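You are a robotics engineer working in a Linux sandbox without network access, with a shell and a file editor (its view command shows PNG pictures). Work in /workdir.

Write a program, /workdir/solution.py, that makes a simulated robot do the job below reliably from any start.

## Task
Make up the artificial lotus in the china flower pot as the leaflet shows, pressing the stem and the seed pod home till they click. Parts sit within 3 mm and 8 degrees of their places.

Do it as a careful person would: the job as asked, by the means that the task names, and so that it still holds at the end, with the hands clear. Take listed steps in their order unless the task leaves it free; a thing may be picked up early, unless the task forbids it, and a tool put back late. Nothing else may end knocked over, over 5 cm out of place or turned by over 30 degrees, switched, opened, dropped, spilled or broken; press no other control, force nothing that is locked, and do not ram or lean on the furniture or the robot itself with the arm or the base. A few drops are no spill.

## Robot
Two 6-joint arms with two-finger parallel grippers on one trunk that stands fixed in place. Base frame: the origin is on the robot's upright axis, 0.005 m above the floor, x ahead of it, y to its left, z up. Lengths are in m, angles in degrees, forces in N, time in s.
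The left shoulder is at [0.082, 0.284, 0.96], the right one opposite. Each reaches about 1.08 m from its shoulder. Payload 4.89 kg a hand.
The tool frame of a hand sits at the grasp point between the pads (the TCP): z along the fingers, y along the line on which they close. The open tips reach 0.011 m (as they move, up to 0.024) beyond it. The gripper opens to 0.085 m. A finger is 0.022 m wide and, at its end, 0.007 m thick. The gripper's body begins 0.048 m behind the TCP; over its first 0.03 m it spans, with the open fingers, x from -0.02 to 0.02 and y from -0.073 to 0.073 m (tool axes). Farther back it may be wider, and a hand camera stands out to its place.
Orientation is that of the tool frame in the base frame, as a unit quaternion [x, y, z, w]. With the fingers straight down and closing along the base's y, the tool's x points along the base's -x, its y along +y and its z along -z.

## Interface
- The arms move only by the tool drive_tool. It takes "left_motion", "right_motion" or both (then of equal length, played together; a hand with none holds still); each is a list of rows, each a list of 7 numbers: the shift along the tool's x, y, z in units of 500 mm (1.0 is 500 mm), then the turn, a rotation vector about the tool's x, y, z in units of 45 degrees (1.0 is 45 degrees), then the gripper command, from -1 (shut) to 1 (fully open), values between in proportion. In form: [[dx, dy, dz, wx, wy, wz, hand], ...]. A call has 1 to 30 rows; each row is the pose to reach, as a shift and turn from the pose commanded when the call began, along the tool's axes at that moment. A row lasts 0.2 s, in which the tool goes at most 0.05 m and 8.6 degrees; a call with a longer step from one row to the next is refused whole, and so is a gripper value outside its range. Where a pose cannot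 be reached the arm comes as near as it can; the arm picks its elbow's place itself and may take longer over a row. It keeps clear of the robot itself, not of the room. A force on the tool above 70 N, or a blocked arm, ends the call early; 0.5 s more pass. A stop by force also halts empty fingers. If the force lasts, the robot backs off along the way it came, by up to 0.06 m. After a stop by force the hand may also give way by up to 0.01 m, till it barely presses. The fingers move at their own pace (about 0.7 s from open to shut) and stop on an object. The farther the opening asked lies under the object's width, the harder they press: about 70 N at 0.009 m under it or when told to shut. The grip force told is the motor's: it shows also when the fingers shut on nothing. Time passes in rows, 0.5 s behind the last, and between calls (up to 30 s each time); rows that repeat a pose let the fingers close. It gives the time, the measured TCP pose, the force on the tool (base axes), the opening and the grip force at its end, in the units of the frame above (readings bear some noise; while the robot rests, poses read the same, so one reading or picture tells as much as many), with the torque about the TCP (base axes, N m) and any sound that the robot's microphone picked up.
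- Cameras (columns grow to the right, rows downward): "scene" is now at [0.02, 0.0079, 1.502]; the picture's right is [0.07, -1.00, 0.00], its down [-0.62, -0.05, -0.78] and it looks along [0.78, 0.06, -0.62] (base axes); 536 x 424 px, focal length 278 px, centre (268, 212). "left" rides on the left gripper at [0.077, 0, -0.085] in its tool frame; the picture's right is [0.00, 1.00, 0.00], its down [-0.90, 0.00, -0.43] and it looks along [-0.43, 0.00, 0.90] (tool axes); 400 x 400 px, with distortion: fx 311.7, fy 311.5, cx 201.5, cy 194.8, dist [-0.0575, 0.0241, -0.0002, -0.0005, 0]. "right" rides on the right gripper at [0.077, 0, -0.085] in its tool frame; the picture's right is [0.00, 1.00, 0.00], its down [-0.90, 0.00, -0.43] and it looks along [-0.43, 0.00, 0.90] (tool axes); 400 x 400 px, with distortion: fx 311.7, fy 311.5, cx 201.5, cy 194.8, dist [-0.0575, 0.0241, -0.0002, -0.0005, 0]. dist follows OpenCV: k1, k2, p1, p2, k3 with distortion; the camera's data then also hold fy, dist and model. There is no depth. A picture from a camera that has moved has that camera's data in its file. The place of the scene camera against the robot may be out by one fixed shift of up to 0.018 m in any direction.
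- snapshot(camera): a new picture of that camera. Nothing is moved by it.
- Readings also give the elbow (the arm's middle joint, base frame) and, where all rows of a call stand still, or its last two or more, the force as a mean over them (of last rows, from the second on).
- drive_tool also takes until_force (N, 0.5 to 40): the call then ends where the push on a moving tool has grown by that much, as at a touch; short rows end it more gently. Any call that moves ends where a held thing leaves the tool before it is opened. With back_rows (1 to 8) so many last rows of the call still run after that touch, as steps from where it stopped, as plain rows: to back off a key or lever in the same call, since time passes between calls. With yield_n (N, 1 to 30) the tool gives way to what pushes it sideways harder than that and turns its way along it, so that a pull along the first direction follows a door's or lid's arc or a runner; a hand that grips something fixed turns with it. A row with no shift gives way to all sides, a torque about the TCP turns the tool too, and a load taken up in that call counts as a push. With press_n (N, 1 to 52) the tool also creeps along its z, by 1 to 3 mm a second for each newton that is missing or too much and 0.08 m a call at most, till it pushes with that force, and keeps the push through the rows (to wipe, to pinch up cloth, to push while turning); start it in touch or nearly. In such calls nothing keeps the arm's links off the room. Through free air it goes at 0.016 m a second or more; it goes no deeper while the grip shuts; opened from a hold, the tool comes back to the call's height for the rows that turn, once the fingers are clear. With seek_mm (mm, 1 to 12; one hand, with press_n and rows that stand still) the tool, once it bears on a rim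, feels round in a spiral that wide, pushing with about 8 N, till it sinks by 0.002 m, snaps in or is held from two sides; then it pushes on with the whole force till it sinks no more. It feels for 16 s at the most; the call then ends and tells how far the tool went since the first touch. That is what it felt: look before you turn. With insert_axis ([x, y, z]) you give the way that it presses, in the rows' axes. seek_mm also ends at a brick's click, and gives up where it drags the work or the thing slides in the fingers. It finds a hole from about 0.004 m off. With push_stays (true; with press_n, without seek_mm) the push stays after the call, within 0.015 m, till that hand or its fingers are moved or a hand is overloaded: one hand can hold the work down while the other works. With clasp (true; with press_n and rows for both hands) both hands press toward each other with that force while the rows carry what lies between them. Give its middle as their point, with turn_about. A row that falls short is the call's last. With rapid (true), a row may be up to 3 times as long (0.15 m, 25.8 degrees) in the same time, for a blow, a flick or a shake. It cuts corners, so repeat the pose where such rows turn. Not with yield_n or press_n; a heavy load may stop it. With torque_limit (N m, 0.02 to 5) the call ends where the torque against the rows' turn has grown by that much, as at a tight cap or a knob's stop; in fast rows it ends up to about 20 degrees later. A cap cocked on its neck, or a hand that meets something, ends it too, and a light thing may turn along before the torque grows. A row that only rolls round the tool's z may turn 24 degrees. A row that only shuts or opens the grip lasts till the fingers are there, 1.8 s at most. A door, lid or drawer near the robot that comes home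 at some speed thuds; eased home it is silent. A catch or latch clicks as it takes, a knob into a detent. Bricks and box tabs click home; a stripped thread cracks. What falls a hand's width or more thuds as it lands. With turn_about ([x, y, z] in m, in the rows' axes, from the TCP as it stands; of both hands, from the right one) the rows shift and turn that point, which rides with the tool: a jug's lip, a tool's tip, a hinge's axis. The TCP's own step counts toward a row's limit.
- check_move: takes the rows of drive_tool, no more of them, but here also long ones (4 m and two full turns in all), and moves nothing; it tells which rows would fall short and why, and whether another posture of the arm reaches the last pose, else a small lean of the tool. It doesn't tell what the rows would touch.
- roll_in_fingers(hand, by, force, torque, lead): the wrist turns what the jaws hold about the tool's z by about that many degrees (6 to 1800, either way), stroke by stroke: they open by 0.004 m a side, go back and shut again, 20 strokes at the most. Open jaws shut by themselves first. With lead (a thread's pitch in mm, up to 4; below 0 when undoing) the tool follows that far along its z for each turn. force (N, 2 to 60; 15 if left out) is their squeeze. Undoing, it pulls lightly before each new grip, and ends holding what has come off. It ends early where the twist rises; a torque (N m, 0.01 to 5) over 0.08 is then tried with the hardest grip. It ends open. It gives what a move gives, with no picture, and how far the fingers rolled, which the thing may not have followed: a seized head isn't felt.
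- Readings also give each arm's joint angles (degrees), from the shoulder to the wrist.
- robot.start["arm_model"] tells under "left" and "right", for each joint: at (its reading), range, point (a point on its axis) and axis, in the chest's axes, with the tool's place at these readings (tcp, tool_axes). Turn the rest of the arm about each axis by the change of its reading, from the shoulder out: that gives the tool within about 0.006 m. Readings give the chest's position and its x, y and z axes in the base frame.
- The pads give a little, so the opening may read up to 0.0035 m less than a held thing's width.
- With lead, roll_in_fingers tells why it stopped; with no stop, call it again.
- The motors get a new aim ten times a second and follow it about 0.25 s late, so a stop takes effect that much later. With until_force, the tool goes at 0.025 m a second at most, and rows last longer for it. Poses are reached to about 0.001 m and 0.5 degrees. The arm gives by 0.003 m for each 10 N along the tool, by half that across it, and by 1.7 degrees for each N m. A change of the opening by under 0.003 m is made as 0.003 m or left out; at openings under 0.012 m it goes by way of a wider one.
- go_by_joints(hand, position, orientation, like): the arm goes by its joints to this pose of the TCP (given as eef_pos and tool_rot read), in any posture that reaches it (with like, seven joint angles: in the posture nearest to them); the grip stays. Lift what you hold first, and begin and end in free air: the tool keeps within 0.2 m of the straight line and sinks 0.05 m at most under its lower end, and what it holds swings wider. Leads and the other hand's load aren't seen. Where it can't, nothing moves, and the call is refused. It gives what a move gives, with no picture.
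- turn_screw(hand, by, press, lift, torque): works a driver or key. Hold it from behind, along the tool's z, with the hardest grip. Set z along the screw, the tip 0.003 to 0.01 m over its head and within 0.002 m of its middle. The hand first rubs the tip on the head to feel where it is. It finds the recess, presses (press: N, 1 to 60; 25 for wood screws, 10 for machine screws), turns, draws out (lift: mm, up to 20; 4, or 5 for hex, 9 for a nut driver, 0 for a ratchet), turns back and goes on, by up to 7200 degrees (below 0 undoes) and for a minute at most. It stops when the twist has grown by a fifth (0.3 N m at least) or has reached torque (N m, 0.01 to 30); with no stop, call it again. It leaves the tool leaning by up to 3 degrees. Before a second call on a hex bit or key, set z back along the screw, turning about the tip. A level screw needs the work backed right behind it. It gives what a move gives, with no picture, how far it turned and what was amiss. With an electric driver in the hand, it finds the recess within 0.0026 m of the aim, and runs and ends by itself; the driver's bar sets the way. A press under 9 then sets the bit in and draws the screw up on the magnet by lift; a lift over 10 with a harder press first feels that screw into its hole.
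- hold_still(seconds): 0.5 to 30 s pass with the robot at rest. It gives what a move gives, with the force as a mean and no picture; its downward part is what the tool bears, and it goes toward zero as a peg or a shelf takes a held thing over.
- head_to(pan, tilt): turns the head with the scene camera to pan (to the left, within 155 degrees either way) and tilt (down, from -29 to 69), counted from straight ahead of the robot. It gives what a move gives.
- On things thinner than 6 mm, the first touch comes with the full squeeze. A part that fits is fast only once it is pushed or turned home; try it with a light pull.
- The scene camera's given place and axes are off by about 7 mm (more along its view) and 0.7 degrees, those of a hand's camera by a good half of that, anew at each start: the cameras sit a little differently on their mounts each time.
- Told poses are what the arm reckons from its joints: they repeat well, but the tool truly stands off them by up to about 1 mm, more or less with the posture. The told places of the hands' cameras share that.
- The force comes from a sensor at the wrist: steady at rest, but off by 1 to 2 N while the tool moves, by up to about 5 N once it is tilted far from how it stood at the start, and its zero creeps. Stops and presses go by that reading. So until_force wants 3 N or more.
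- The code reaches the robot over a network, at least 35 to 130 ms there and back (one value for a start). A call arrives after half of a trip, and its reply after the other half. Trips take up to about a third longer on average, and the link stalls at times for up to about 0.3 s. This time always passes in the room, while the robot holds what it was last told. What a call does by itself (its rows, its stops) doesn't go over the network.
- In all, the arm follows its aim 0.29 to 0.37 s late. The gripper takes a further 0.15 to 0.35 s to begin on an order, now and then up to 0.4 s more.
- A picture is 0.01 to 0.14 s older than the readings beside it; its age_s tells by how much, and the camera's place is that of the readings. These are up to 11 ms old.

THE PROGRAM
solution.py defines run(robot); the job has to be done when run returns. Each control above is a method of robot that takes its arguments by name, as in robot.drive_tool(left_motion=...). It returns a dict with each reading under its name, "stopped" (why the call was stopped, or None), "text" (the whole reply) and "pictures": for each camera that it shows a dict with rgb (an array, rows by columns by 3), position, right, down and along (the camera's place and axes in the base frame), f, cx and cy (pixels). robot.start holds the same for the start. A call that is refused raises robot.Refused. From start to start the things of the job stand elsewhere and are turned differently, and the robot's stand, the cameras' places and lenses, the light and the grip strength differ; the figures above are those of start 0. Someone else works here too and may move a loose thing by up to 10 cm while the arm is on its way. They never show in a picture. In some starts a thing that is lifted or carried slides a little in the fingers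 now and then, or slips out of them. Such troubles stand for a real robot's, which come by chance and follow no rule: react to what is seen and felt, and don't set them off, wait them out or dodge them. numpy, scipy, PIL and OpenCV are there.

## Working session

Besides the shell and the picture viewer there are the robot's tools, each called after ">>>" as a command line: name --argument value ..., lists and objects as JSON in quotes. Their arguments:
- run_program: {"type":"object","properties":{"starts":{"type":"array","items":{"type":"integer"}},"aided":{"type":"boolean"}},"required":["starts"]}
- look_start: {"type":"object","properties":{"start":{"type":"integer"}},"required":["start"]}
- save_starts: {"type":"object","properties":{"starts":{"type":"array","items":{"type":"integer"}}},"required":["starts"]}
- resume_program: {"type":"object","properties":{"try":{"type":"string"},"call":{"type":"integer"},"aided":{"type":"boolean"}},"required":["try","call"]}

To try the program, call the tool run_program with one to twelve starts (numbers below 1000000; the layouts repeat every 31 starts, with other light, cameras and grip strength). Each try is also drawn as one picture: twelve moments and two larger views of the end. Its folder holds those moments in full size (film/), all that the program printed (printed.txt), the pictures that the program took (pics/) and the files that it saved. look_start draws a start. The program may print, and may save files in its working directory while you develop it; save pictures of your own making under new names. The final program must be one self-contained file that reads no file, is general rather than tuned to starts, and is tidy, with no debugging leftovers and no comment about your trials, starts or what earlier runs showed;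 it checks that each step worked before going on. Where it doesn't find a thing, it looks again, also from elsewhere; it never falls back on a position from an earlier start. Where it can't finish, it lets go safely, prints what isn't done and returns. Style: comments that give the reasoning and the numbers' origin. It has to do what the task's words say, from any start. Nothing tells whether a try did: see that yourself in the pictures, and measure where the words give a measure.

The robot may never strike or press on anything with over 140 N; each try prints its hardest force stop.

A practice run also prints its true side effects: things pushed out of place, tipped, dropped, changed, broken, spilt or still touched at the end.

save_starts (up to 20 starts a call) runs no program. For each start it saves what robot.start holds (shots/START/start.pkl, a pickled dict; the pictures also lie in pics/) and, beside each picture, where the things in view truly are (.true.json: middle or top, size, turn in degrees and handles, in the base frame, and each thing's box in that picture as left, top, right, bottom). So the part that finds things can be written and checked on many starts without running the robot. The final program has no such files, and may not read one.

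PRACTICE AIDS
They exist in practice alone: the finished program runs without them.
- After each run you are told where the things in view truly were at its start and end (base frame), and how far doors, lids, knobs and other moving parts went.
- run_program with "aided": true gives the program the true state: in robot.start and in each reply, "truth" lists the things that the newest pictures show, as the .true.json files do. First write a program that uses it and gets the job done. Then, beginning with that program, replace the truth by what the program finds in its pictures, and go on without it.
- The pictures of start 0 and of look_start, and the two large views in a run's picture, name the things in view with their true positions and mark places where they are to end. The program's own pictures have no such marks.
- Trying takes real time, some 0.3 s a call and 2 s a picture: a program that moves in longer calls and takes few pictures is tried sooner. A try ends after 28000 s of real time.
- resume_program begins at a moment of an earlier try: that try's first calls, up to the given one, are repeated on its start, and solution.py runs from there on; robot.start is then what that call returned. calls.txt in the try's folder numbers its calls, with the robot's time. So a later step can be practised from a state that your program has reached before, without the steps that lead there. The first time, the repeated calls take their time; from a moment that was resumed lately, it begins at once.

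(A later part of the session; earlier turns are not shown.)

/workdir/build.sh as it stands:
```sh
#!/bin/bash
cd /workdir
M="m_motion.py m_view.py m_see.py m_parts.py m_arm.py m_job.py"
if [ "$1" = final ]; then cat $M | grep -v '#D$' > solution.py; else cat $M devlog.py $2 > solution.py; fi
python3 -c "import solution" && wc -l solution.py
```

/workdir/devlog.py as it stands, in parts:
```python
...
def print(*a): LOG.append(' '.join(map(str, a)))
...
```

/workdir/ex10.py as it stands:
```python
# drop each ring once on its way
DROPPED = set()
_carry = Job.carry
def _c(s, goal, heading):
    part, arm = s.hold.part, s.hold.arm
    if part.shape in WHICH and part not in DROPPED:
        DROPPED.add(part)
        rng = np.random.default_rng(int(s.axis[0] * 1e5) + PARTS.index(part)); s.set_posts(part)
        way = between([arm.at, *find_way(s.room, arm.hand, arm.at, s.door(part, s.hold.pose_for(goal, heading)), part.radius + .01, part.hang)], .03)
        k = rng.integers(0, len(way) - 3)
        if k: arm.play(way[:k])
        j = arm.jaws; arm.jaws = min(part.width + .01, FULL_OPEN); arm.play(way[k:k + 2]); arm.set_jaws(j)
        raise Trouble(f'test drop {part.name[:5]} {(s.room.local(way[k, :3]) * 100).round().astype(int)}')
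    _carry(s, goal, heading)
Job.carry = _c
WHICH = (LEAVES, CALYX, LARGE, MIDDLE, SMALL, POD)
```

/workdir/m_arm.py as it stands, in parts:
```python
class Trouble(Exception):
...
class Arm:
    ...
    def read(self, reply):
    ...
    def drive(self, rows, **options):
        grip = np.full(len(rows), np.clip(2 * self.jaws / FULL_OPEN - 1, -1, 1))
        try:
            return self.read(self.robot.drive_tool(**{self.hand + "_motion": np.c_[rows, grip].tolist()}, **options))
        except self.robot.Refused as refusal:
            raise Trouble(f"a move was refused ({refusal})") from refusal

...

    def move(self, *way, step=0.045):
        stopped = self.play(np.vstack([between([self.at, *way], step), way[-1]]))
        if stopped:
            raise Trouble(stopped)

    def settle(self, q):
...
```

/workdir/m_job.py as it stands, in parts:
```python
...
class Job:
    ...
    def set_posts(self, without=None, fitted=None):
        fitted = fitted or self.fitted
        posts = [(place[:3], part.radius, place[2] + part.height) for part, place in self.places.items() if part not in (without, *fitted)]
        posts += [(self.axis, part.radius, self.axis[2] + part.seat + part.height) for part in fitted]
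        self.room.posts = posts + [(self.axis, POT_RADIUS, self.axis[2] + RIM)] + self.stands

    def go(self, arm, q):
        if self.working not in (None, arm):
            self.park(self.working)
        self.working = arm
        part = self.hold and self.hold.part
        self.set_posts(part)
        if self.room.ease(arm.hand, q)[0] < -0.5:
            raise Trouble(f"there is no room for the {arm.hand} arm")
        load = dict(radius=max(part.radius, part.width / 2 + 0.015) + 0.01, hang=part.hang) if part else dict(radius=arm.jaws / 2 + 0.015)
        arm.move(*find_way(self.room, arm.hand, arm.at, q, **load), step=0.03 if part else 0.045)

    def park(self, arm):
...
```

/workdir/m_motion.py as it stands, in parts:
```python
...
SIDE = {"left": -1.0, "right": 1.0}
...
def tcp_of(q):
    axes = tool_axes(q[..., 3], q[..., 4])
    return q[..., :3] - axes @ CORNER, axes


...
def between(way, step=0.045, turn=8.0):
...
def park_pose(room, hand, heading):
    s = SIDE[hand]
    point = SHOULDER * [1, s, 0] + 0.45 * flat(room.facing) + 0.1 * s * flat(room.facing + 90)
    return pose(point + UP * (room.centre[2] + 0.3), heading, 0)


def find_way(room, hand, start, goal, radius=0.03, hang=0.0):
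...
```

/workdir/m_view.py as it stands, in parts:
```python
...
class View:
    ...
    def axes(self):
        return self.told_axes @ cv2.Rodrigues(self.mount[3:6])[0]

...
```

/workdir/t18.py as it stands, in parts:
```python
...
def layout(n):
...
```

```bash
cd /workdir && R=runs/033_start36; awk '($1>=98 && $1<=100) || ($1>=235 && $1<=237) || ($1>=416 && $1<=423)' $R/forces.txt | cut -c1-110; grep -E '!! (99|236|237) ' $R/log.txt | cut -c1-120; sed -n '99p;236p' $R/calls.txt | cut -c1-200
```

```text
98 _prep/go/move at=[569.3 373.7 977.5] f=[1.1 1.2 -0.2] m=[-15.0 12.0 1.0] o=19.9 
99 _prep/go/move at=[634.0 372.4 902.3] f=[1.7 0.0 -1.4] m=[-7.0 22.0 -14.0] o=19.9 STOP
100 free_hand/rise/move at=[633.9 372.2 902.1] f=[1.9 0.2 -1.0] m=[-6.0 21.0 -14.0] o=19.9 
235 repeat/_prep/move at=[771.1 312.7 900.0] f=[1.0 -2.5 -0.5] m=[-6.0 6.0 -20.0] o=28.0 
236 survey/go/move at=[759.8 293.5 903.1] f=[0.9 -1.9 -1.0] m=[-9.0 6.0 -12.0] o=31.1 STOP
237 survey/go/move at=[751.4 276.6 902.0] f=[0.8 -1.4 -0.7] m=[-7.0 8.0 -8.0] o=31.1 STOP
416 take/pick/grasp/set_jaws at=[721.7 -46.0 746.5] f=[-3.8 -3.0 6.6] m=[-7.0 -11.0 -22.0] o=14.7 
417 _prep/take/move at=[721.7 -44.6 804.6] f=[-2.2 -0.7 -0.4] m=[9.0 -12.0 -24.0] o=14.7 
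418 _prep/go/move at=[771.6 -168.5 855.0] f=[-2.7 -0.2 0.3] m=[-5.0 6.0 -34.0] o=14.7 
419 run/work/repeat/_prep at=[764.9 -171.7 874.0] f=[-2.5 -0.5 0.7] m=[-11.0 5.0 -32.0] o=8.8 STOP
420 work/repeat/_prep/set_jaws at=[764.9 -171.5 874.3] f=[-2.7 -0.4 0.1] m=[-2.0 7.0 -34.0] o=27.6 
421 run/work/repeat/_prep at=[773.2 -210.6 869.9] f=[-2.7 -0.5 0.3] m=[-4.0 6.0 -34.0] o=27.6 
422 run/work/repeat/_prep at=[785.9 -206.2 852.6] f=[-3.1 -0.3 0.3] m=[-3.0 6.0 -38.0] o=27.6 
  !! 99 stopped in row 7 (left hand): the arm was blocked; the commanded pose is now the measured one
  !! 236 stopped in row 3 (left hand): the arm was blocked; the commanded pose is now the measured one
  !! 237 stopped in row 3 (left hand): the arm was blocked (forearm on something outside); the commanded pose is now the
99 154.6 s drive_tool
236 376.3 s drive_tool
```

```bash
cd /workdir && python3 - <<'E'
s=open('m_job.py').read()
s=s.replace("""        if self.room.ease(arm.hand, q)[0] < -0.5:
            raise Trouble(f"there is no room for the {arm.hand} arm")
""","")
s=s.replace("""        arm.move(*find_way(self.room, arm.hand, arm.at, q, **load), step=0.03 if part else 0.045)
""","""        way = find_way(self.room, arm.hand, arm.at, q, **load)
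        ease = self.room.ease(arm.hand, [arm.at, *between([arm.at, *way])])
        if ease[-1] < -0.5 or ease.min() < min(ease[0], 0) - 0.5:
            raise Trouble(f"there is no room for the {arm.hand} arm")
        arm.move(*way, step=0.03 if part else 0.045)
""")
open('m_job.py','w').write(s)
s=open('m_arm.py').read()
s=s.replace("""    def move(self, *way, step=0.045):
""","""    def move(self, *way, step=0.045):
        askew = Rotation.from_matrix(self.axes.T @ tcp_of(self.at)[1]).as_rotvec(degrees=True)
        if np.linalg.norm(askew) > 2.5:
            self.drive(np.linspace(0, [0, 0, 0, *askew / 45], 24))
""")
open('m_arm.py','w').write(s)
E
cat > t30.py <<'E'
from t18 import *
o=[]
for n in range(31):
    j=layout(n); j.places={}; j.axis=j.room.centre.copy(); j.set_posts()
    for a in j.arms:
        q=park_pose(j.room,a.hand,j.room.facing+70*SIDE[a.hand]); e=j.room.ease(a.hand,[a.at,*between([a.at,*find_way(j.room,a.hand,a.at,q,.06)])])
        if e.min()<.3: o.append(f"{n}{a.hand[0]} {e[0]:.2f} {e.min():.2f}")
print(o)
E
python3 t30.py; ./build.sh dev ex10.py
```

```text
[]
1397 solution.py
```

>>> run_program --starts '[0,20,23]' --aided true

```text
start 0: the program ran to its end; ended at 603 s after 379 calls; force stops 0; side effects: none; picture: runs/034_start0/film.png
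truly, at the start (base frame, m): china flower pot middle [0.729, 0.148, 0.777], turned -81.0 degrees; leaf collar middle [0.634, 0.407, 0.749], turned -73.0 degrees; lotus calyx middle [0.817, 0.269, 0.745], turned -81.0 degrees; large petal ring middle [0.832, -0.099, 0.75], turned -81.0 degrees; middle petal ring middle [0.698, -0.011, 0.755], turned -81.0 degrees; small petal ring middle [0.854, 0.056, 0.756], turned -81.0 degrees; lotus stem middle [0.785, 0.379, 0.828], turned -81.0 degrees; lotus seed pod middle [0.65, 0.268, 0.753], turned -81.0 degrees; dark grey work board middle [0.749, 0.151, 0.75], turned -81.0 degrees
truly, at the end (base frame, m): china flower pot middle [0.823, 0.166, 0.777], turned -82.0 degrees; leaf collar middle [0.823, 0.166, 0.859], turned -93.0 degrees; lotus calyx middle [0.733, 0.234, 0.745], turned -81.0 degrees; large petal ring middle [0.832, -0.099, 0.75], turned -81.0 degrees; middle petal ring middle [0.698, -0.011, 0.755], turned -81.0 degrees; small petal ring middle [0.854, 0.056, 0.756], turned -81.0 degrees; lotus stem middle [0.823, 0.166, 0.873], turned -81.0 degrees; lotus seed pod middle [0.65, 0.268, 0.753], turned -81.0 degrees
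END stem:0.0/1 leaf :0.0/-11 calyx:198.1/2 large:316.1/21 middl:282.9/2 small:226.9/-14 seed :289.1/1 NOTES ['moved china flower pot 0.088 @4', 'moved china flower pot 0.008 @5', 'heard: thud', '134 test drop leaf  [-17  -2  20]', 'moved leaf collar 0.118 @48', 'heard: thud', '214 test drop calyx [-7  4 25]', 'moved lotus calyx 0.091 @71', '237 the calyx has been moved', '251 the held thing left the tool; the comman', '275 the calyx has been moved', '290 the jaws missed the calyx', '306 the jaws missed the calyx', '322 the jaws missed the calyx', '337 the held thing left the tool; the comman', '361 the calyx has been moved', '375 the held thing left the tool; the comman', '375 the calyx could not be fitted']

start 20: the program ran to its end; ended at 1045 s after 672 calls; force stops 0; side effects: none; picture: runs/034_start20/film.png
truly, at the start (base frame, m): china flower pot middle [0.794, 0.104, 0.777], turned -90.0 degrees; leaf collar middle [0.738, 0.374, 0.75], turned -82.0 degrees; lotus calyx middle [0.899, 0.211, 0.746], turned -90.0 degrees; large petal ring middle [0.871, -0.237, 0.751], turned -19.0 degrees; middle petal ring middle [0.74, -0.049, 0.756], turned -90.0 degrees; small petal ring middle [0.905, -0.006, 0.757], turned -90.0 degrees; lotus stem middle [0.883, 0.324, 0.828], turned -90.0 degrees; lotus seed pod middle [0.734, 0.234, 0.754], turned -90.0 degrees
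truly, at the end (base frame, m): china flower pot middle [0.794, 0.104, 0.777], turned -90.0 degrees; leaf collar middle [0.794, 0.104, 0.86], turned -90.0 degrees; large petal ring middle [0.795, 0.104, 0.923], turned -33.0 degrees; middle petal ring middle [0.795, 0.106, 0.94], turned 62.0 degrees; small petal ring middle [0.794, 0.103, 0.953], turned -75.0 degrees; lotus stem middle [0.794, 0.104, 0.874], turned -90.0 degrees; lotus seed pod middle [0.794, 0.104, 0.962], turned -91.0 degrees
END stem:0.0/0 leaf :0.0/0 calyx:0.7/-5 large:1.0/-13 middl:0.4/-1 small:1.0/0 seed :0.0/-1 NOTES ['heard: thud', '107 test drop leaf  [-20  -6  20]', 'moved leaf collar 0.131 @38', 'heard: thud', '186 test drop calyx [-10   5  25]', 'moved lotus calyx 0.037 @61', 'heard: thud', '261 test drop large [24  4 14]', 'heard: thud', '404 test drop middl [ 5 -5 25]', 'moved middle petal ring 0.036 @127', 'moved middle petal ring 0.088 @134', 'heard: thud', '506 test drop small [ 8  9 13]', '575 test drop seed  [-16  -8   9]', 'moved lotus seed pod 0.020 @183', 'moved lotus seed pod 0.070 @190']

start 23: the program ran to its end; ended at 1058 s after 701 calls; force stops 0; side effects: none; picture: runs/034_start23/film.png
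truly, at the start (base frame, m): china flower pot middle [0.735, -0.069, 0.79], turned -102.0 degrees; leaf collar middle [0.739, 0.206, 0.762], turned -94.0 degrees; lotus calyx middle [0.861, 0.013, 0.759], turned -102.0 degrees; large petal ring middle [0.733, -0.414, 0.764], turned -84.0 degrees; middle petal ring middle [0.649, -0.206, 0.769], turned -102.0 degrees; small petal ring middle [0.819, -0.2, 0.77], turned -102.0 degrees; lotus stem middle [0.87, 0.127, 0.841], turned -102.0 degrees; lotus seed pod middle [0.704, 0.071, 0.767], turned -102.0 degrees; dark grey work board middle [0.755, -0.073, 0.763], turned -102.0 degrees
truly, at the end (base frame, m): china flower pot middle [0.735, -0.069, 0.79], turned -102.0 degrees; leaf collar middle [0.735, -0.07, 0.872], turned -102.0 degrees; large petal ring middle [0.736, -0.069, 0.936], turned -78.0 degrees; middle petal ring middle [0.733, -0.07, 0.953], turned -156.0 degrees; small petal ring middle [0.735, -0.069, 0.966], turned -87.0 degrees; lotus stem middle [0.735, -0.069, 0.886], turned -102.0 degrees; lotus seed pod middle [0.735, -0.069, 0.975], turned 17.0 degrees
END stem:0.0/0 leaf :1.0/0 calyx:1.0/0 large:1.4/-1 middl:1.1/-1 small:1.0/0 seed :0.0/-1 NOTES ['heard: thud', '106 test drop leaf  [-23  -7  10]', 'moved leaf collar 0.047 @39', 'heard: thud', '185 test drop calyx [-11   8  25]', 'heard: thud', '264 test drop large [26  3 14]', 'moved large petal ring 0.098 @86', '332 the held thing left the tool; the comman', 'heard: thud', '396 test drop middl [ 8 -5 25]', 'moved middle petal ring 0.177 @127', '433 the held thing left the tool; the comman', 'heard: thud', '495 test drop small [ 7  6 26]', 'moved small petal ring 0.042 @160', 'heard: thud', '565 test drop seed  [-14  -8  24]',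 'moved lotus seed pod 0.041 @183', 'moved lotus seed pod 0.086 @189', '611 the held thing left the tool; the comman']
```

```bash
cd /workdir && ls && cat build.sh && wc -l m_*.py
```

```text
build.sh
dev.py
devlog.py
ex1.py
ex10.py
ex11.py
ex2.py
ex3.py
ex4.py
ex5.py
ex6.py
ex7.py
ex8.py
ex9.py
geo.py
hist.py
kin.py
lib0.py
m_arm.py
m_job.py
m_motion.py
m_parts.py
m_see.py
m_view.py
mont.py
mounts.pkl
off.py
pics
runs
shots
show.py
slides.py
slides2.py
solution.py
start0
t1.py
t10.py
t11.py
t12.py
t13.py
t14.py
t15.py
t16.py
t17.py
t18.py
t19.py
t2.py
t20.py
t21.py
t22.py
t23.py
t24.py
t25.py
t26.py
t27.py
t28.py
t29.py
t3.py
t30.py
t4.py
t5.py
t6.py
t7.py
t8.py
t9.py
v
#!/bin/bash
cd /workdir
M="m_motion.py m_view.py m_see.py m_parts.py m_arm.py m_job.py"
if [ "$1" = final ]; then cat $M | grep -v '#D$' > solution.py; else cat $M devlog.py $2 > solution.py; fi
python3 -c "import solution" && wc -l solution.py
   81 m_arm.py
  682 m_job.py
  155 m_motion.py
   78 m_parts.py
  195 m_see.py
  120 m_view.py
 1311 total
```

```bash
cd /workdir && cat m_motion.py m_view.py m_see.py
```

```text
from collections import Counter, namedtuple

import numpy as np
import cv2
from scipy.optimize import least_squares
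from scipy.spatial.transform import Rotation

UP = np.array([0.0, 0.0, 1.0])
HANDS = ("left", "right")
SIDE = {"left": -1.0, "right": 1.0}
SHOULDER = np.array([0.06, -0.42, 0.96])
UPPER_ARM, FOREARM, WRIST_SIDE, WRIST_OUT, HAND_LENGTH = 0.425, 0.392, 0.134, 0.1, 0.242
CAMERA = np.array([0.077, 0.0, -0.085])
FULL_OPEN = 0.085
CORNER = np.array([-0.011, 0.0, 0.024])


def flat(angle):
    a = np.radians(angle)
    return np.stack([np.cos(a), np.sin(a), np.zeros_like(a)], -1)


def bearing(vector):
    return np.degrees(np.arctan2(vector[..., 1], vector[..., 0]))


def wrap(angle, period=360.0):
    return (angle + period / 2) % period - period / 2


def tool_axes(heading, tilt):
    ahead, t = flat(heading), np.radians(tilt)[..., None]
    z, x = np.sin(t) * ahead - np.cos(t) * UP, np.cos(t) * ahead + np.sin(t) * UP
    return np.stack([x, np.cross(z, x), z], -1)


def pose(point, heading, tilt):
    return np.array([*point, heading, tilt], float)


def raised(q, height):
    return q + np.array([0, 0, height, 0, 0])


def tcp_of(q):
    axes = tool_axes(q[..., 3], q[..., 4])
    return q[..., :3] - axes @ CORNER, axes


def finger_length(opening):
    return np.interp(opening, [0.0, 0.02, 0.034, 0.06, 0.085], [0.0245, 0.024, 0.023, 0.019, 0.011])


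def dot(a, b):
    return np.sum(a * b, -1)


def arm_shape(hand, q):
    s = SIDE[hand]
    base = SHOULDER * [1, s, 1]
    tcp, axes = tcp_of(q)
    z = axes[..., 2]
    wrist = tcp - HAND_LENGTH * z
    d = wrist - base
    plane = bearing(d) - s * np.degrees(np.arcsin(np.minimum(WRIST_SIDE / np.hypot(d[:, 0], d[:, 1]), 1)))
    normal = flat(plane + 90)
    out = np.cross(z, normal)
    out /= np.linalg.norm(out, axis=1, keepdims=True)
    knuckle = wrist - WRIST_OUT * out
    cuff = knuckle - WRIST_SIDE * s * normal
    stretch = np.linalg.norm(cuff - base, axis=1)
    roll = s * np.degrees(np.arctan2(dot(np.cross(-out, axes[..., 0]), z), dot(-out, axes[..., 0])))
    rough = 180 - s * (q[:, 3] - plane)
    roll = rough + wrap(roll - rough)
    line = (cuff - base) / stretch[:, None]
    along = np.minimum((UPPER_ARM ** 2 - FOREARM ** 2 + stretch ** 2) / (2 * stretch), UPPER_ARM)[:, None]
    elbow = base + along * line + np.sqrt(UPPER_ARM ** 2 - along ** 2) * np.cross(line, normal)
    balls = [(tcp + axes @ np.array(c), r) for c, r in (
        ((0, -0.05, -0.06), 0.024), ((0, 0.05, -0.06), 0.024), ((0, 0, -0.06), 0.024), ((0, -0.025, -0.1), 0.04),
        ((0, 0.025, -0.1), 0.04), ((0, 0, -0.14), 0.044), ((0, 0, -0.19), 0.044), ((0, 0, -0.24), 0.052),
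        ((0, 0, -0.27), 0.052), (CAMERA, 0.03))]
    balls += [(wrist - k * out, 0.06) for k in (0.05, 0.1, 0.13)]
    balls += [(knuckle - k * s * normal, 0.066) for k in (0.045, 0.09, WRIST_SIDE)]
    balls += [(cuff + k * (elbow - cuff), 0.056 + 0.015 * k) for k in (0.12, 0.24, 0.36, 0.48, 0.6, 0.8, 1.0)]
    return stretch, roll, abs(dot(z, normal)), np.stack([b[0] for b in balls], 1), np.array([b[1] for b in balls])


def post_gap(points, post):
    centre, radius, top = post
    side = np.linalg.norm(points[..., :2] - centre[:2], axis=-1) - radius
    above = points[..., 2] - top
    return np.where((side > 0) & (above > 0), np.hypot(side, above), np.maximum(side, above))


class Room:
    def __init__(self, centre, facing):
        self.centre, self.facing = np.array(centre, float), facing
        self.posts = []

    def local(self, points):
        return (points - self.centre) @ np.array([flat(self.facing - 90), flat(self.facing), UP]).T

    def leaflet_gap(self, points):
        x, y, z = np.moveaxis(self.local(points), -1, 0)
        return np.max([(0.18 - y) * 0.883 + z * 0.469, z - 0.265, abs(x) - 0.32], 0)

    def ease(self, hand, q):
        stretch, roll, straight, balls, radii = arm_shape(hand, np.atleast_2d(q))
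        local = self.local(balls)
        wall = np.minimum(local[..., 0] + 0.62, np.hypot(np.maximum(local[..., 0] + 0.56, 0), local[..., 2] - 0.32) - 0.015)
        gap = np.min([local[..., 2], self.leaflet_gap(balls), wall] + [post_gap(balls, p) for p in self.posts], 0) - radii
        margin = np.where(radii > 0.041, 0.02, 0.01)
        return np.min([(0.811 - stretch) / 0.03, (stretch - 0.25) / 0.03, (172 - abs(roll)) / 15, (0.96 - straight) / 0.05,
                       ((gap - 0.002) / margin).min(1)], 0)


def between(way, step=0.045, turn=8.0):
    poses = []
    for a, b in zip(way, way[1:]):
        shift = np.linalg.norm(b[:3] - a[:3])
        swing = np.hypot(*(b[3:] - a[3:]))
        n = max(1, int(np.ceil(max(shift / step, swing / turn))))
        poses += [a + (b - a) * k / n for k in range(1, n + 1)]
    return np.array(poses)


def park_pose(room, hand, heading):
    s = SIDE[hand]
    point = SHOULDER * [1, s, 0] + 0.45 * flat(room.facing) + 0.1 * s * flat(room.facing + 90)
    return pose(point + UP * (room.centre[2] + 0.3), heading, 0)


def find_way(room, hand, start, goal, radius=0.03, hang=0.0):
    base = SHOULDER * [1, SIDE[hand], 1]
    ways = [[start, goal]]
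    for back in (0.0, 0.04, 0.1, 0.2):
        for top in (max(start[2], goal[2]), room.centre[2] + 0.27 + hang, room.centre[2] + 0.33 + hang):
            vias = []
            for q in (start, goal):
                via = q.copy()
                via[:2] += back * (base - q[:3])[:2] / np.linalg.norm((base - q[:3])[:2])
                via[2] = max(top, q[2])
                vias.append(via)
            ways += [[start, vias[0], goal], [start, vias[1], goal], [start, np.mean(vias, 0), goal], [start, *vias, goal],
                     [start, vias[0], park_pose(room, hand, start[3]), park_pose(room, hand, goal[3]), vias[1], goal]]

    def cost(way):
        q = between(way, 0.015, 5.0)
        low = q[:, :3] - UP * hang
        gap = np.min([room.leaflet_gap(low) - radius] + [post_gap(low, (c, r + radius, t)) for c, r, t in room.posts], 0)
        tight = np.sum(np.maximum(0.6 - np.minimum(room.ease(hand, q), gap / 0.025), 0) ** 3)
        stray = np.linalg.norm(np.diff(way, axis=0)[:, :2], axis=1).sum() + np.maximum(-0.1 - room.local(low)[:, 1], 0).sum()
        return tight + 1e-3 * len(q) + 0.5 * stray * (hang > 0)

    return min(ways, key=cost)[1:]


OPPONENT = np.float32([[1, 0, 0.2], [-1, -1, 0.2], [0, 1, 0.2]])


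class View:
    def __init__(self, picture, mount=None, cast=(0.0, 0.0), hand=None):
        self.picture, self.rgb = picture, picture["rgb"].astype(np.float32)
        self.mount = np.zeros(6) if mount is None else mount
        self.told_axes = Rotation.from_matrix(np.array([picture[k] for k in ("right", "down", "along")]).T).as_matrix()
        self.middle = np.array([picture["cx"], picture["cy"]])
        self.focal = np.array([picture["f"], picture.get("fy", picture["f"])])
        self.dist = np.array(picture.get("dist", np.zeros(5)), float)
        smooth = cv2.GaussianBlur(self.rgb, (0, 0), 0.7)
        self.tone = np.log(smooth + 10) @ OPPONENT - np.float32([*cast, 0])
        self.shade = np.log(smooth + 80) @ OPPONENT * np.float32([1.6, 1.6, 2])
        self.clear = np.zeros(smooth.shape[:2], np.uint8)
        self.clear[3:-3, 3:-3] = 1
        if hand:
            self.hide_hand(*hand)

    def hide_hand(self, tcp, axes, opening):
        pad, tip = opening / 2 - 0.0005, finger_length(opening)
        finger = [(0.012, pad, tip + 0.001), (0.012, pad + 0.01, tip + 0.001), (0.012, pad, tip - 0.04), (0.012, pad + 0.018, tip - 0.04)]
        links = [(0.015, pad + 0.002, tip - 0.036), (0.015, pad + 0.022, tip - 0.036), (0.02, pad + 0.036, tip - 0.05),
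                 (0.02, pad + 0.002, tip - 0.045), (0.02, 0.075, -0.06), (0.02, 0.006, -0.07)]
        palm = [(0.02, 0, -0.046), (0.02, 0.04, -0.046), (0.02, 0, -0.07)]
        for side in (-1, 1):
            for corners in (finger, links, palm):
                hull = np.array([(k * x, side * y, z) for x, y, z in corners for k in (-1, 1)])
                cv2.fillConvexPoly(self.clear, cv2.convexHull(np.round(self.project(tcp + hull @ axes.T)).astype(np.int32)), 0)

    @property
    def position(self):
        return self.picture["position"] + self.told_axes @ self.mount[:3]

    @property
    def axes(self):
        return self.told_axes @ cv2.Rodrigues(self.mount[3:6])[0]

    def project(self, points):
        c = (points - self.position) @ self.axes
        depth = np.maximum(c[..., 2], 1e-3)
        x, y = c[..., 0] / depth, c[..., 1] / depth
        k1, k2, p1, p2, k3 = self.dist
        r2 = np.minimum(x * x + y * y, 2.0)
        gain = 1 + r2 * (k1 + r2 * (k2 + r2 * k3))
        return self.middle + self.focal * np.stack([x * gain + 2 * p1 * x * y + p2 * (r2 + 2 * x * x),
                                                    y * gain + 2 * p2 * x * y + p1 * (r2 + 2 * y * y)], -1)

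    def rays(self, pixels):
        plain = ((np.asarray(pixels, float) - self.middle) / self.focal).reshape(-1, 1, 2)
        plain = cv2.undistortPoints(plain, np.eye(3), self.dist).reshape(-1, 2)
        return np.c_[plain, np.ones(len(plain))] @ self.axes.T

    def on_level(self, pixels, z):
        rays = self.rays(pixels)
        return self.position + rays * ((z - self.position[2]) / rays[:, 2:])

    def sample(self, pixels, image=None):
        pixels = pixels.astype(np.float32)
        return cv2.remap(self.rgb if image is None else image, pixels[..., 0], pixels[..., 1], cv2.INTER_LINEAR,
                         borderMode=cv2.BORDER_REPLICATE)

    def plan(self, centre, half, cell, image=None):
        return self.sample(self.project(level_grid(centre, half, cell)), image)


def level_grid(centre, half, cell):
    steps = np.arange(-round(half / cell), round(half / cell) + 1) * cell
    x, y = np.meshgrid(steps, steps)
    return centre + np.stack([x, y, np.zeros_like(x)], -1)


def peak(scores):
    row, col = np.unravel_index(np.argmax(scores[1:-1, 1:-1]), np.subtract(scores.shape, 2))
    near = scores[row:row + 3, col:col + 3]
    shift = [np.clip((c - a) / (2 * max(2 * b - a - c, 1e-9)), -1, 1) for a, b, c in (near[1], near[:, 1])]
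    return np.array([col + 1 + shift[0], row + 1 + shift[1]]), near[1, 1]


def calibrate(views, gravel):
    mount, cell, half, patch = views[0].mount, 0.0004, 0.07, 19
    spots = np.array([r * flat(a) for r, n in ((0.019, 6), (0.031, 12)) for a in np.arange(n) * 360 / n])
    cells = np.round((spots[:, :2] + half) / cell).astype(int)
    spots[:, :2] = cells * cell - half
    gravel = gravel.copy()

    def texture(view):
        grey = np.log(view.plan(gravel, half, cell).sum(-1) + 20)
        return cv2.GaussianBlur(grey, (0, 0), 1.0) - cv2.GaussianBlur(grey, (0, 0), 10)

    for _ in range(4):
        plans = [texture(v) for v in views]
        mid, core = round(half / cell), 70
        found = []
        for view, plan in zip(views, plans):
            place, _ = peak(cv2.matchTemplate(plan, plans[0][mid - core:mid + core + 1, mid - core:mid + core + 1], cv2.TM_CCOEFF_NORMED))
            rough = np.clip(np.round(place + core - mid).astype(int), -65, 65)
            points, good = [], []
            for spot, (x, y) in zip(spots, cells):
                u, v = rough + (x, y)
                place, score = peak(cv2.matchTemplate(plan[v - patch - 8:v + patch + 9, u - patch - 8:u + patch + 9],
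                                                      plans[0][y - patch:y + patch + 1, x - patch:x + patch + 1], cv2.TM_CCOEFF_NORMED))
                points.append(gravel + spot + np.append(rough + place - 8, 0) * cell)
                good.append(score > 0.75)
            found.append((view.project(np.array(points)), np.array(good)))

        def misfit(x):
            mount[:] = x[:6]
            points = views[0].on_level(found[0][0], x[6])
            errors = [(v.project(points) - pixels)[good] for v, (pixels, good) in zip(views[1:], found[1:]) if good.sum() > 8]
            errors = [((e - 0.85 * e.mean(0)) / 0.15).ravel() for e in errors]
            return np.concatenate(errors + [x[:6] / [0.01, 0.01, 0.015, 0.02, 0.02, 0.02]])

        middle = views[0].project(gravel)
        fit = least_squares(misfit, np.append(mount, gravel[2]), loss="soft_l1", x_scale=0.001)
        mount[:] = fit.x[:6]
        gravel = views[0].on_level(middle, fit.x[6])[0]
    return gravel, np.sqrt(np.mean(fit.fun ** 2)), [int(g.sum()) for _, g in found]


GREEN, YELLOW, PINK, RED, WHITE = (-0.44, -0.58), (0.11, -0.82), (0.37, 0.2), (0.64, 0.24), (0.04, -0.02)


class Shape:
    def __init__(self, name, fold=1, petal=(), circles=(), rims=(), walls=(), colours=()):
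        self.name, self.fold, self.period = name, fold, 360.0 / fold
        self.rims, self.walls = rims, walls
        points, tangents = [np.zeros((0, 3))], [np.zeros((0, 3))]
        turns = [Rotation.from_euler("z", k * self.period, degrees=True) for k in range(fold)]
        for a, b in zip(np.array(petal, float), np.array(petal[1:], float)):
            piece = a + np.array([[0.25], [0.75]]) * (b - a)
            for turn in turns:
                for mirror in ([1, 1, 1], [1, -1, 1]):
                    points.append(turn.apply(piece * mirror))
                    tangents.append(turn.apply([(b - a) * mirror] * 2))
        for offset, radius, z, count in circles:
            around = np.arange(count) * 360.0 / count
            for turn in turns if offset else turns[:1]:
                points.append(turn.apply([offset, 0, z]) + radius * flat(around))
                tangents.append(flat(around + 90))
        self.points, self.tangents = np.vstack(points) / 1000, np.vstack(tangents)
        self.tangents /= np.linalg.norm(self.tangents, axis=1, keepdims=True)
        self.colours = [((radius * flat(np.arange(count) * 360.0 / count + start) + z * UP) / 1000, colour)
                        for radius, z, count, start, colour in colours]

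    def edges(self, eye):
        points, tangents = [self.points], [self.tangents]
        toward, distance = bearing(eye), np.hypot(eye[0], eye[1]) * 1000
        for radius, z, side in self.rims:
            around = np.arange(-172.5, 180, 15)
            around = toward + around[side * (radius - distance * np.cos(np.radians(around))) * (1000 * eye[2] - z) > 0]
            points.append((radius * flat(around) + z * UP) / 1000)
            tangents.append(flat(around + 90))
        for radius, low, high, flare in self.walls:
            graze = (radius + flare * (1000 * eye[2] - low)) / max(distance, 1e-6)
            if abs(graze) < 0.8:
                for out in flat(toward + np.degrees(np.arccos(graze)) * np.array([-1, 1])):
                    steps = np.arange(1, high - low, 2.5)[:, None]
                    points.append((radius * out + low * UP + steps * (UP + flare * out)) / 1000)
                    tangents.append(np.tile(UP + flare * out, (len(steps), 1)))
        return np.vstack(points), np.vstack(tangents)


def stance(place):
    return cv2.Rodrigues(np.radians([place[4], place[5], 0.0]))[0] @ cv2.Rodrigues(np.radians([0.0, 0.0, place[3]]))[0]


def place_of(point, axes):
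    lean = np.arccos(np.clip(axes[2, 2], -1, 1)) * flat(bearing(axes[:, 2]) + 90)
    upright = cv2.Rodrigues(-lean)[0] @ axes
    return np.array([*point, bearing(upright[:, 0]), *np.degrees(lean[:2])])


def find_edges(view, shape, point, axes, reach):
    own, tangents = shape.edges((view.position - point) @ axes)
    points = point + own @ axes.T
    pixels = view.project(points)
    along = view.project(points + 1e-4 * tangents @ axes.T) - pixels
    along /= np.linalg.norm(along, axis=1, keepdims=True) + 1e-12
    normal = along[:, ::-1] * [1, -1]
    steps = np.arange(-reach - 1.5, reach + 1.6, 0.5)
    line = pixels[:, None] + steps[:, None] * normal[:, None]
    lines = [view.sample(line + k * along[:, None], view.shade) for k in (-1, 0, 1)]
    tone, skew = np.mean(lines, 0), np.linalg.norm(lines[2] - lines[0], axis=2)[:, 3:-3]
    clear = view.sample(line, view.clear) > 0
    slope = np.linalg.norm(tone[:, 4:] - tone[:, :-4], axis=2)
    a, b, c = slope[:, :-2], slope[:, 1:-1], slope[:, 2:]
    steps = steps[3:-3]
    merit = np.where((b >= a) & (b > c) & (b > 0.05) & clear[:, 2:-4] & clear[:, 4:-2], b * np.exp(-(steps / reach) ** 2), 0)
    rows, best = np.arange(len(own)), merit.argmax(1)
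    a, b, c = a[rows, best], b[rows, best], c[rows, best]
    offset = steps[best] + 0.25 * (c - a) / np.maximum(2 * b - a - c, 1e-6)
    seen = clear[:, clear.shape[1] // 2]
    found = seen & (merit[rows, best] > 0) & (skew[rows, best] < 0.6 * b)
    return own[found], (pixels + offset[:, None] * normal)[found], normal[found], seen


def fit_shape(views, shape, guess, leeway, reaches=(6, 4, 2.5, 2), share=0.6, pivot=0.0, heading=0.0, tries=0):
    leeway, frame, guess_axes = np.array(leeway, float), stance([0, 0, 0, heading, 0, 0]), stance(guess)
    lever = guess_axes[:, 2] * pivot

    def moved(x):
        change = x * leeway
        turn = cv2.Rodrigues(frame @ np.radians(change[[4, 5, 3]]))[0]
        return guess[:3] + frame @ change[:3] + lever - turn @ lever, turn @ guess_axes

    def offsets(x, edges):
        point, axes = moved(x)
        return np.concatenate([dot(view.project(point + own @ axes.T) - pixels, normal) for view, (own, pixels, normal, _) in zip(views, edges)])

    def misfit(x, edges, scale):
        errors = offsets(x, edges) / scale
        return np.append(np.sign(errors) * np.sqrt(np.log1p(errors ** 2)) * scale, 0.7 * x)

    def refine(x):
        for reach in reaches:
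            edges = [find_edges(view, shape, *moved(x), reach) for view in views]
            x = least_squares(misfit, x, args=(edges, reach / 4), max_nfev=20).x
        seen = np.concatenate([e[3] for e in edges])
        return place_of(*moved(x)), np.sum(abs(offsets(x, edges)) < 0.9) / max(seen.sum(), share * len(seen), 30) - 0.002 * x @ x

    def promise(x):
        return np.sum(np.exp(-(offsets(x, [find_edges(view, shape, *moved(x), 8) for view in views]) / 5) ** 2))

    starts = sorted(np.random.default_rng(0).normal(size=(tries, 6)) * (leeway > 0), key=promise)[-5:]
    return max((refine(x) for x in [np.zeros(6)] + starts), key=lambda f: f[1])


def likeness(tone, colour):
    strength = float(np.hypot(*colour))
    chroma = tone[..., :2] / np.maximum(np.linalg.norm(tone[..., :2], axis=-1, keepdims=True) / max(1.15 * strength, 0.55), 1)
    return np.exp(-np.sum((chroma - np.float32(colour)) ** 2, -1) / (0.13 + 0.25 * strength) ** 2)


def spot(view, shape, centre, half, cell, over):
    toward, rest = view.position - centre, stance([0, 0, 0, 0, over, 0])
    points, tangents = shape.edges(UP * toward[2] @ rest)
    size = np.linalg.norm(points @ rest[:2].T, axis=1).max()
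    inner = round(half / cell)
    rim = int(size / cell) + 2
    layers, pitch = {}, 4 * cell

    def layer(z):
        level = round(z / pitch)
        if level not in layers:
            pixels = view.project(level_grid(centre + UP * level * pitch, (inner + rim) * cell, cell))
            blur = max(0.4 * cell * view.focal[0] / np.linalg.norm(toward), 0.3)
            tone, clear = view.sample(pixels, cv2.GaussianBlur(view.tone, (0, 0), blur)), view.sample(pixels, view.clear).astype(np.float32)
            gy, gx = np.gradient(tone, axis=(0, 1))
            xx, yy, xy = (cv2.GaussianBlur(dot(a, b) * clear, (0, 0), 0.8) for a, b in ((gx, gx), (gy, gy), (gx, gy)))
            power = clear / (xx + yy + 0.035 ** 2)
            layers[level] = np.stack([(xx - yy) * power, 2 * xy * power, clear]), tone, {}
        return layers[level]

    def window(image, point):
        x, y = rim + np.round(point[:2] / cell).astype(int)
        return image[..., y:y + 2 * inner + 1, x:x + 2 * inner + 1]

    period = 360 if over % 180 else shape.period % 360
    turns = np.unique(np.linspace(0, period, max(6, int(np.radians(period) * size / (2.5 * cell))), endpoint=False))
    stances, scores = [stance([0, 0, 0, turn, 0, 0]) @ rest for turn in turns], []
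    for axes in stances:
        outline, seen = 0.0, 0.0
        for point, (tx, ty, _) in zip(points @ axes.T, tangents @ axes.T):
            field = window(layer(point[2])[0], point)
            outline = outline + (field[0] * float(ty * ty - tx * tx) - field[1] * float(2 * tx * ty)) / float(tx * tx + ty * ty)
            seen = seen + field[2]
        score = outline / np.maximum(seen, 0.6 * len(points))
        for probes, colour in shape.colours:
            match, seen = 0.25, 0.5
            for point in probes @ axes.T:
                field, tone, likes = layer(point[2])
                if colour not in likes:
                    likes[colour] = likeness(tone, colour) * field[2]
                match, seen = match + window(likes[colour], point), seen + window(field[2], point)
            score = score * np.minimum(0.3 + 1.4 * match / seen, 1)
        scores.append(score)
    return best_cells(np.array(scores), stances, centre, cell)


def spot_stem(view, shape, centre, half, cell):
    green = likeness(view.tone, GREEN) * view.clear
    ridge = np.clip(green - cv2.GaussianBlur(green, (0, 0), 10), 0, 0.3) / 0.3
    top = shape.walls[0][2] / 1000
    along = np.mean([view.plan(centre + UP * z, half, cell, ridge) for z in np.linspace(0.2, 1, 12) * top], 0)
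    return best_cells((along - 0.3 * view.plan(centre + UP * (top + 0.015), half, cell, ridge))[None], [np.eye(3)], centre, cell)


def best_cells(scores, stances, centre, cell):
    best, which, middle = scores.max(0), scores.argmax(0), scores.shape[1] // 2
    places = []
    for _ in range(3):
        y, x = np.unravel_index(best.argmax(), best.shape)
        places.append(place_of(centre + np.array([x - middle, y - middle, 0]) * cell, stances[which[y, x]]))
        cv2.circle(best, (int(x), int(y)), 6, -1, -1)
    return places


def colour_match(view, shape, place):
    match = 1.0
    for probes, colour in shape.colours:
        pixels = view.project(place[:3] + probes @ stance(place).T)[None]
        clear = view.sample(pixels, view.clear)
        match *= min(0.3 + 2 * (np.sum(likeness(view.sample(pixels, view.tone), colour) * clear) + 0.1) / (clear.sum() + 0.5), 1)
    return match


def detect(view, shape, centre, half, cell=0.002, rise=0.001, lean=0, over=0):
    found = []
    for guess in spot(view, shape, centre, half, cell, over) if len(shape.points) or over else spot_stem(view, shape, centre, half, cell):
        place, quality = fit_shape([view], shape, guess, [0.004, 0.004, rise + 0.0005 * lean, 6, lean, lean])
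        found.append((place, quality * colour_match(view, shape, place)))
    return max(found, key=lambda f: f[1])
```

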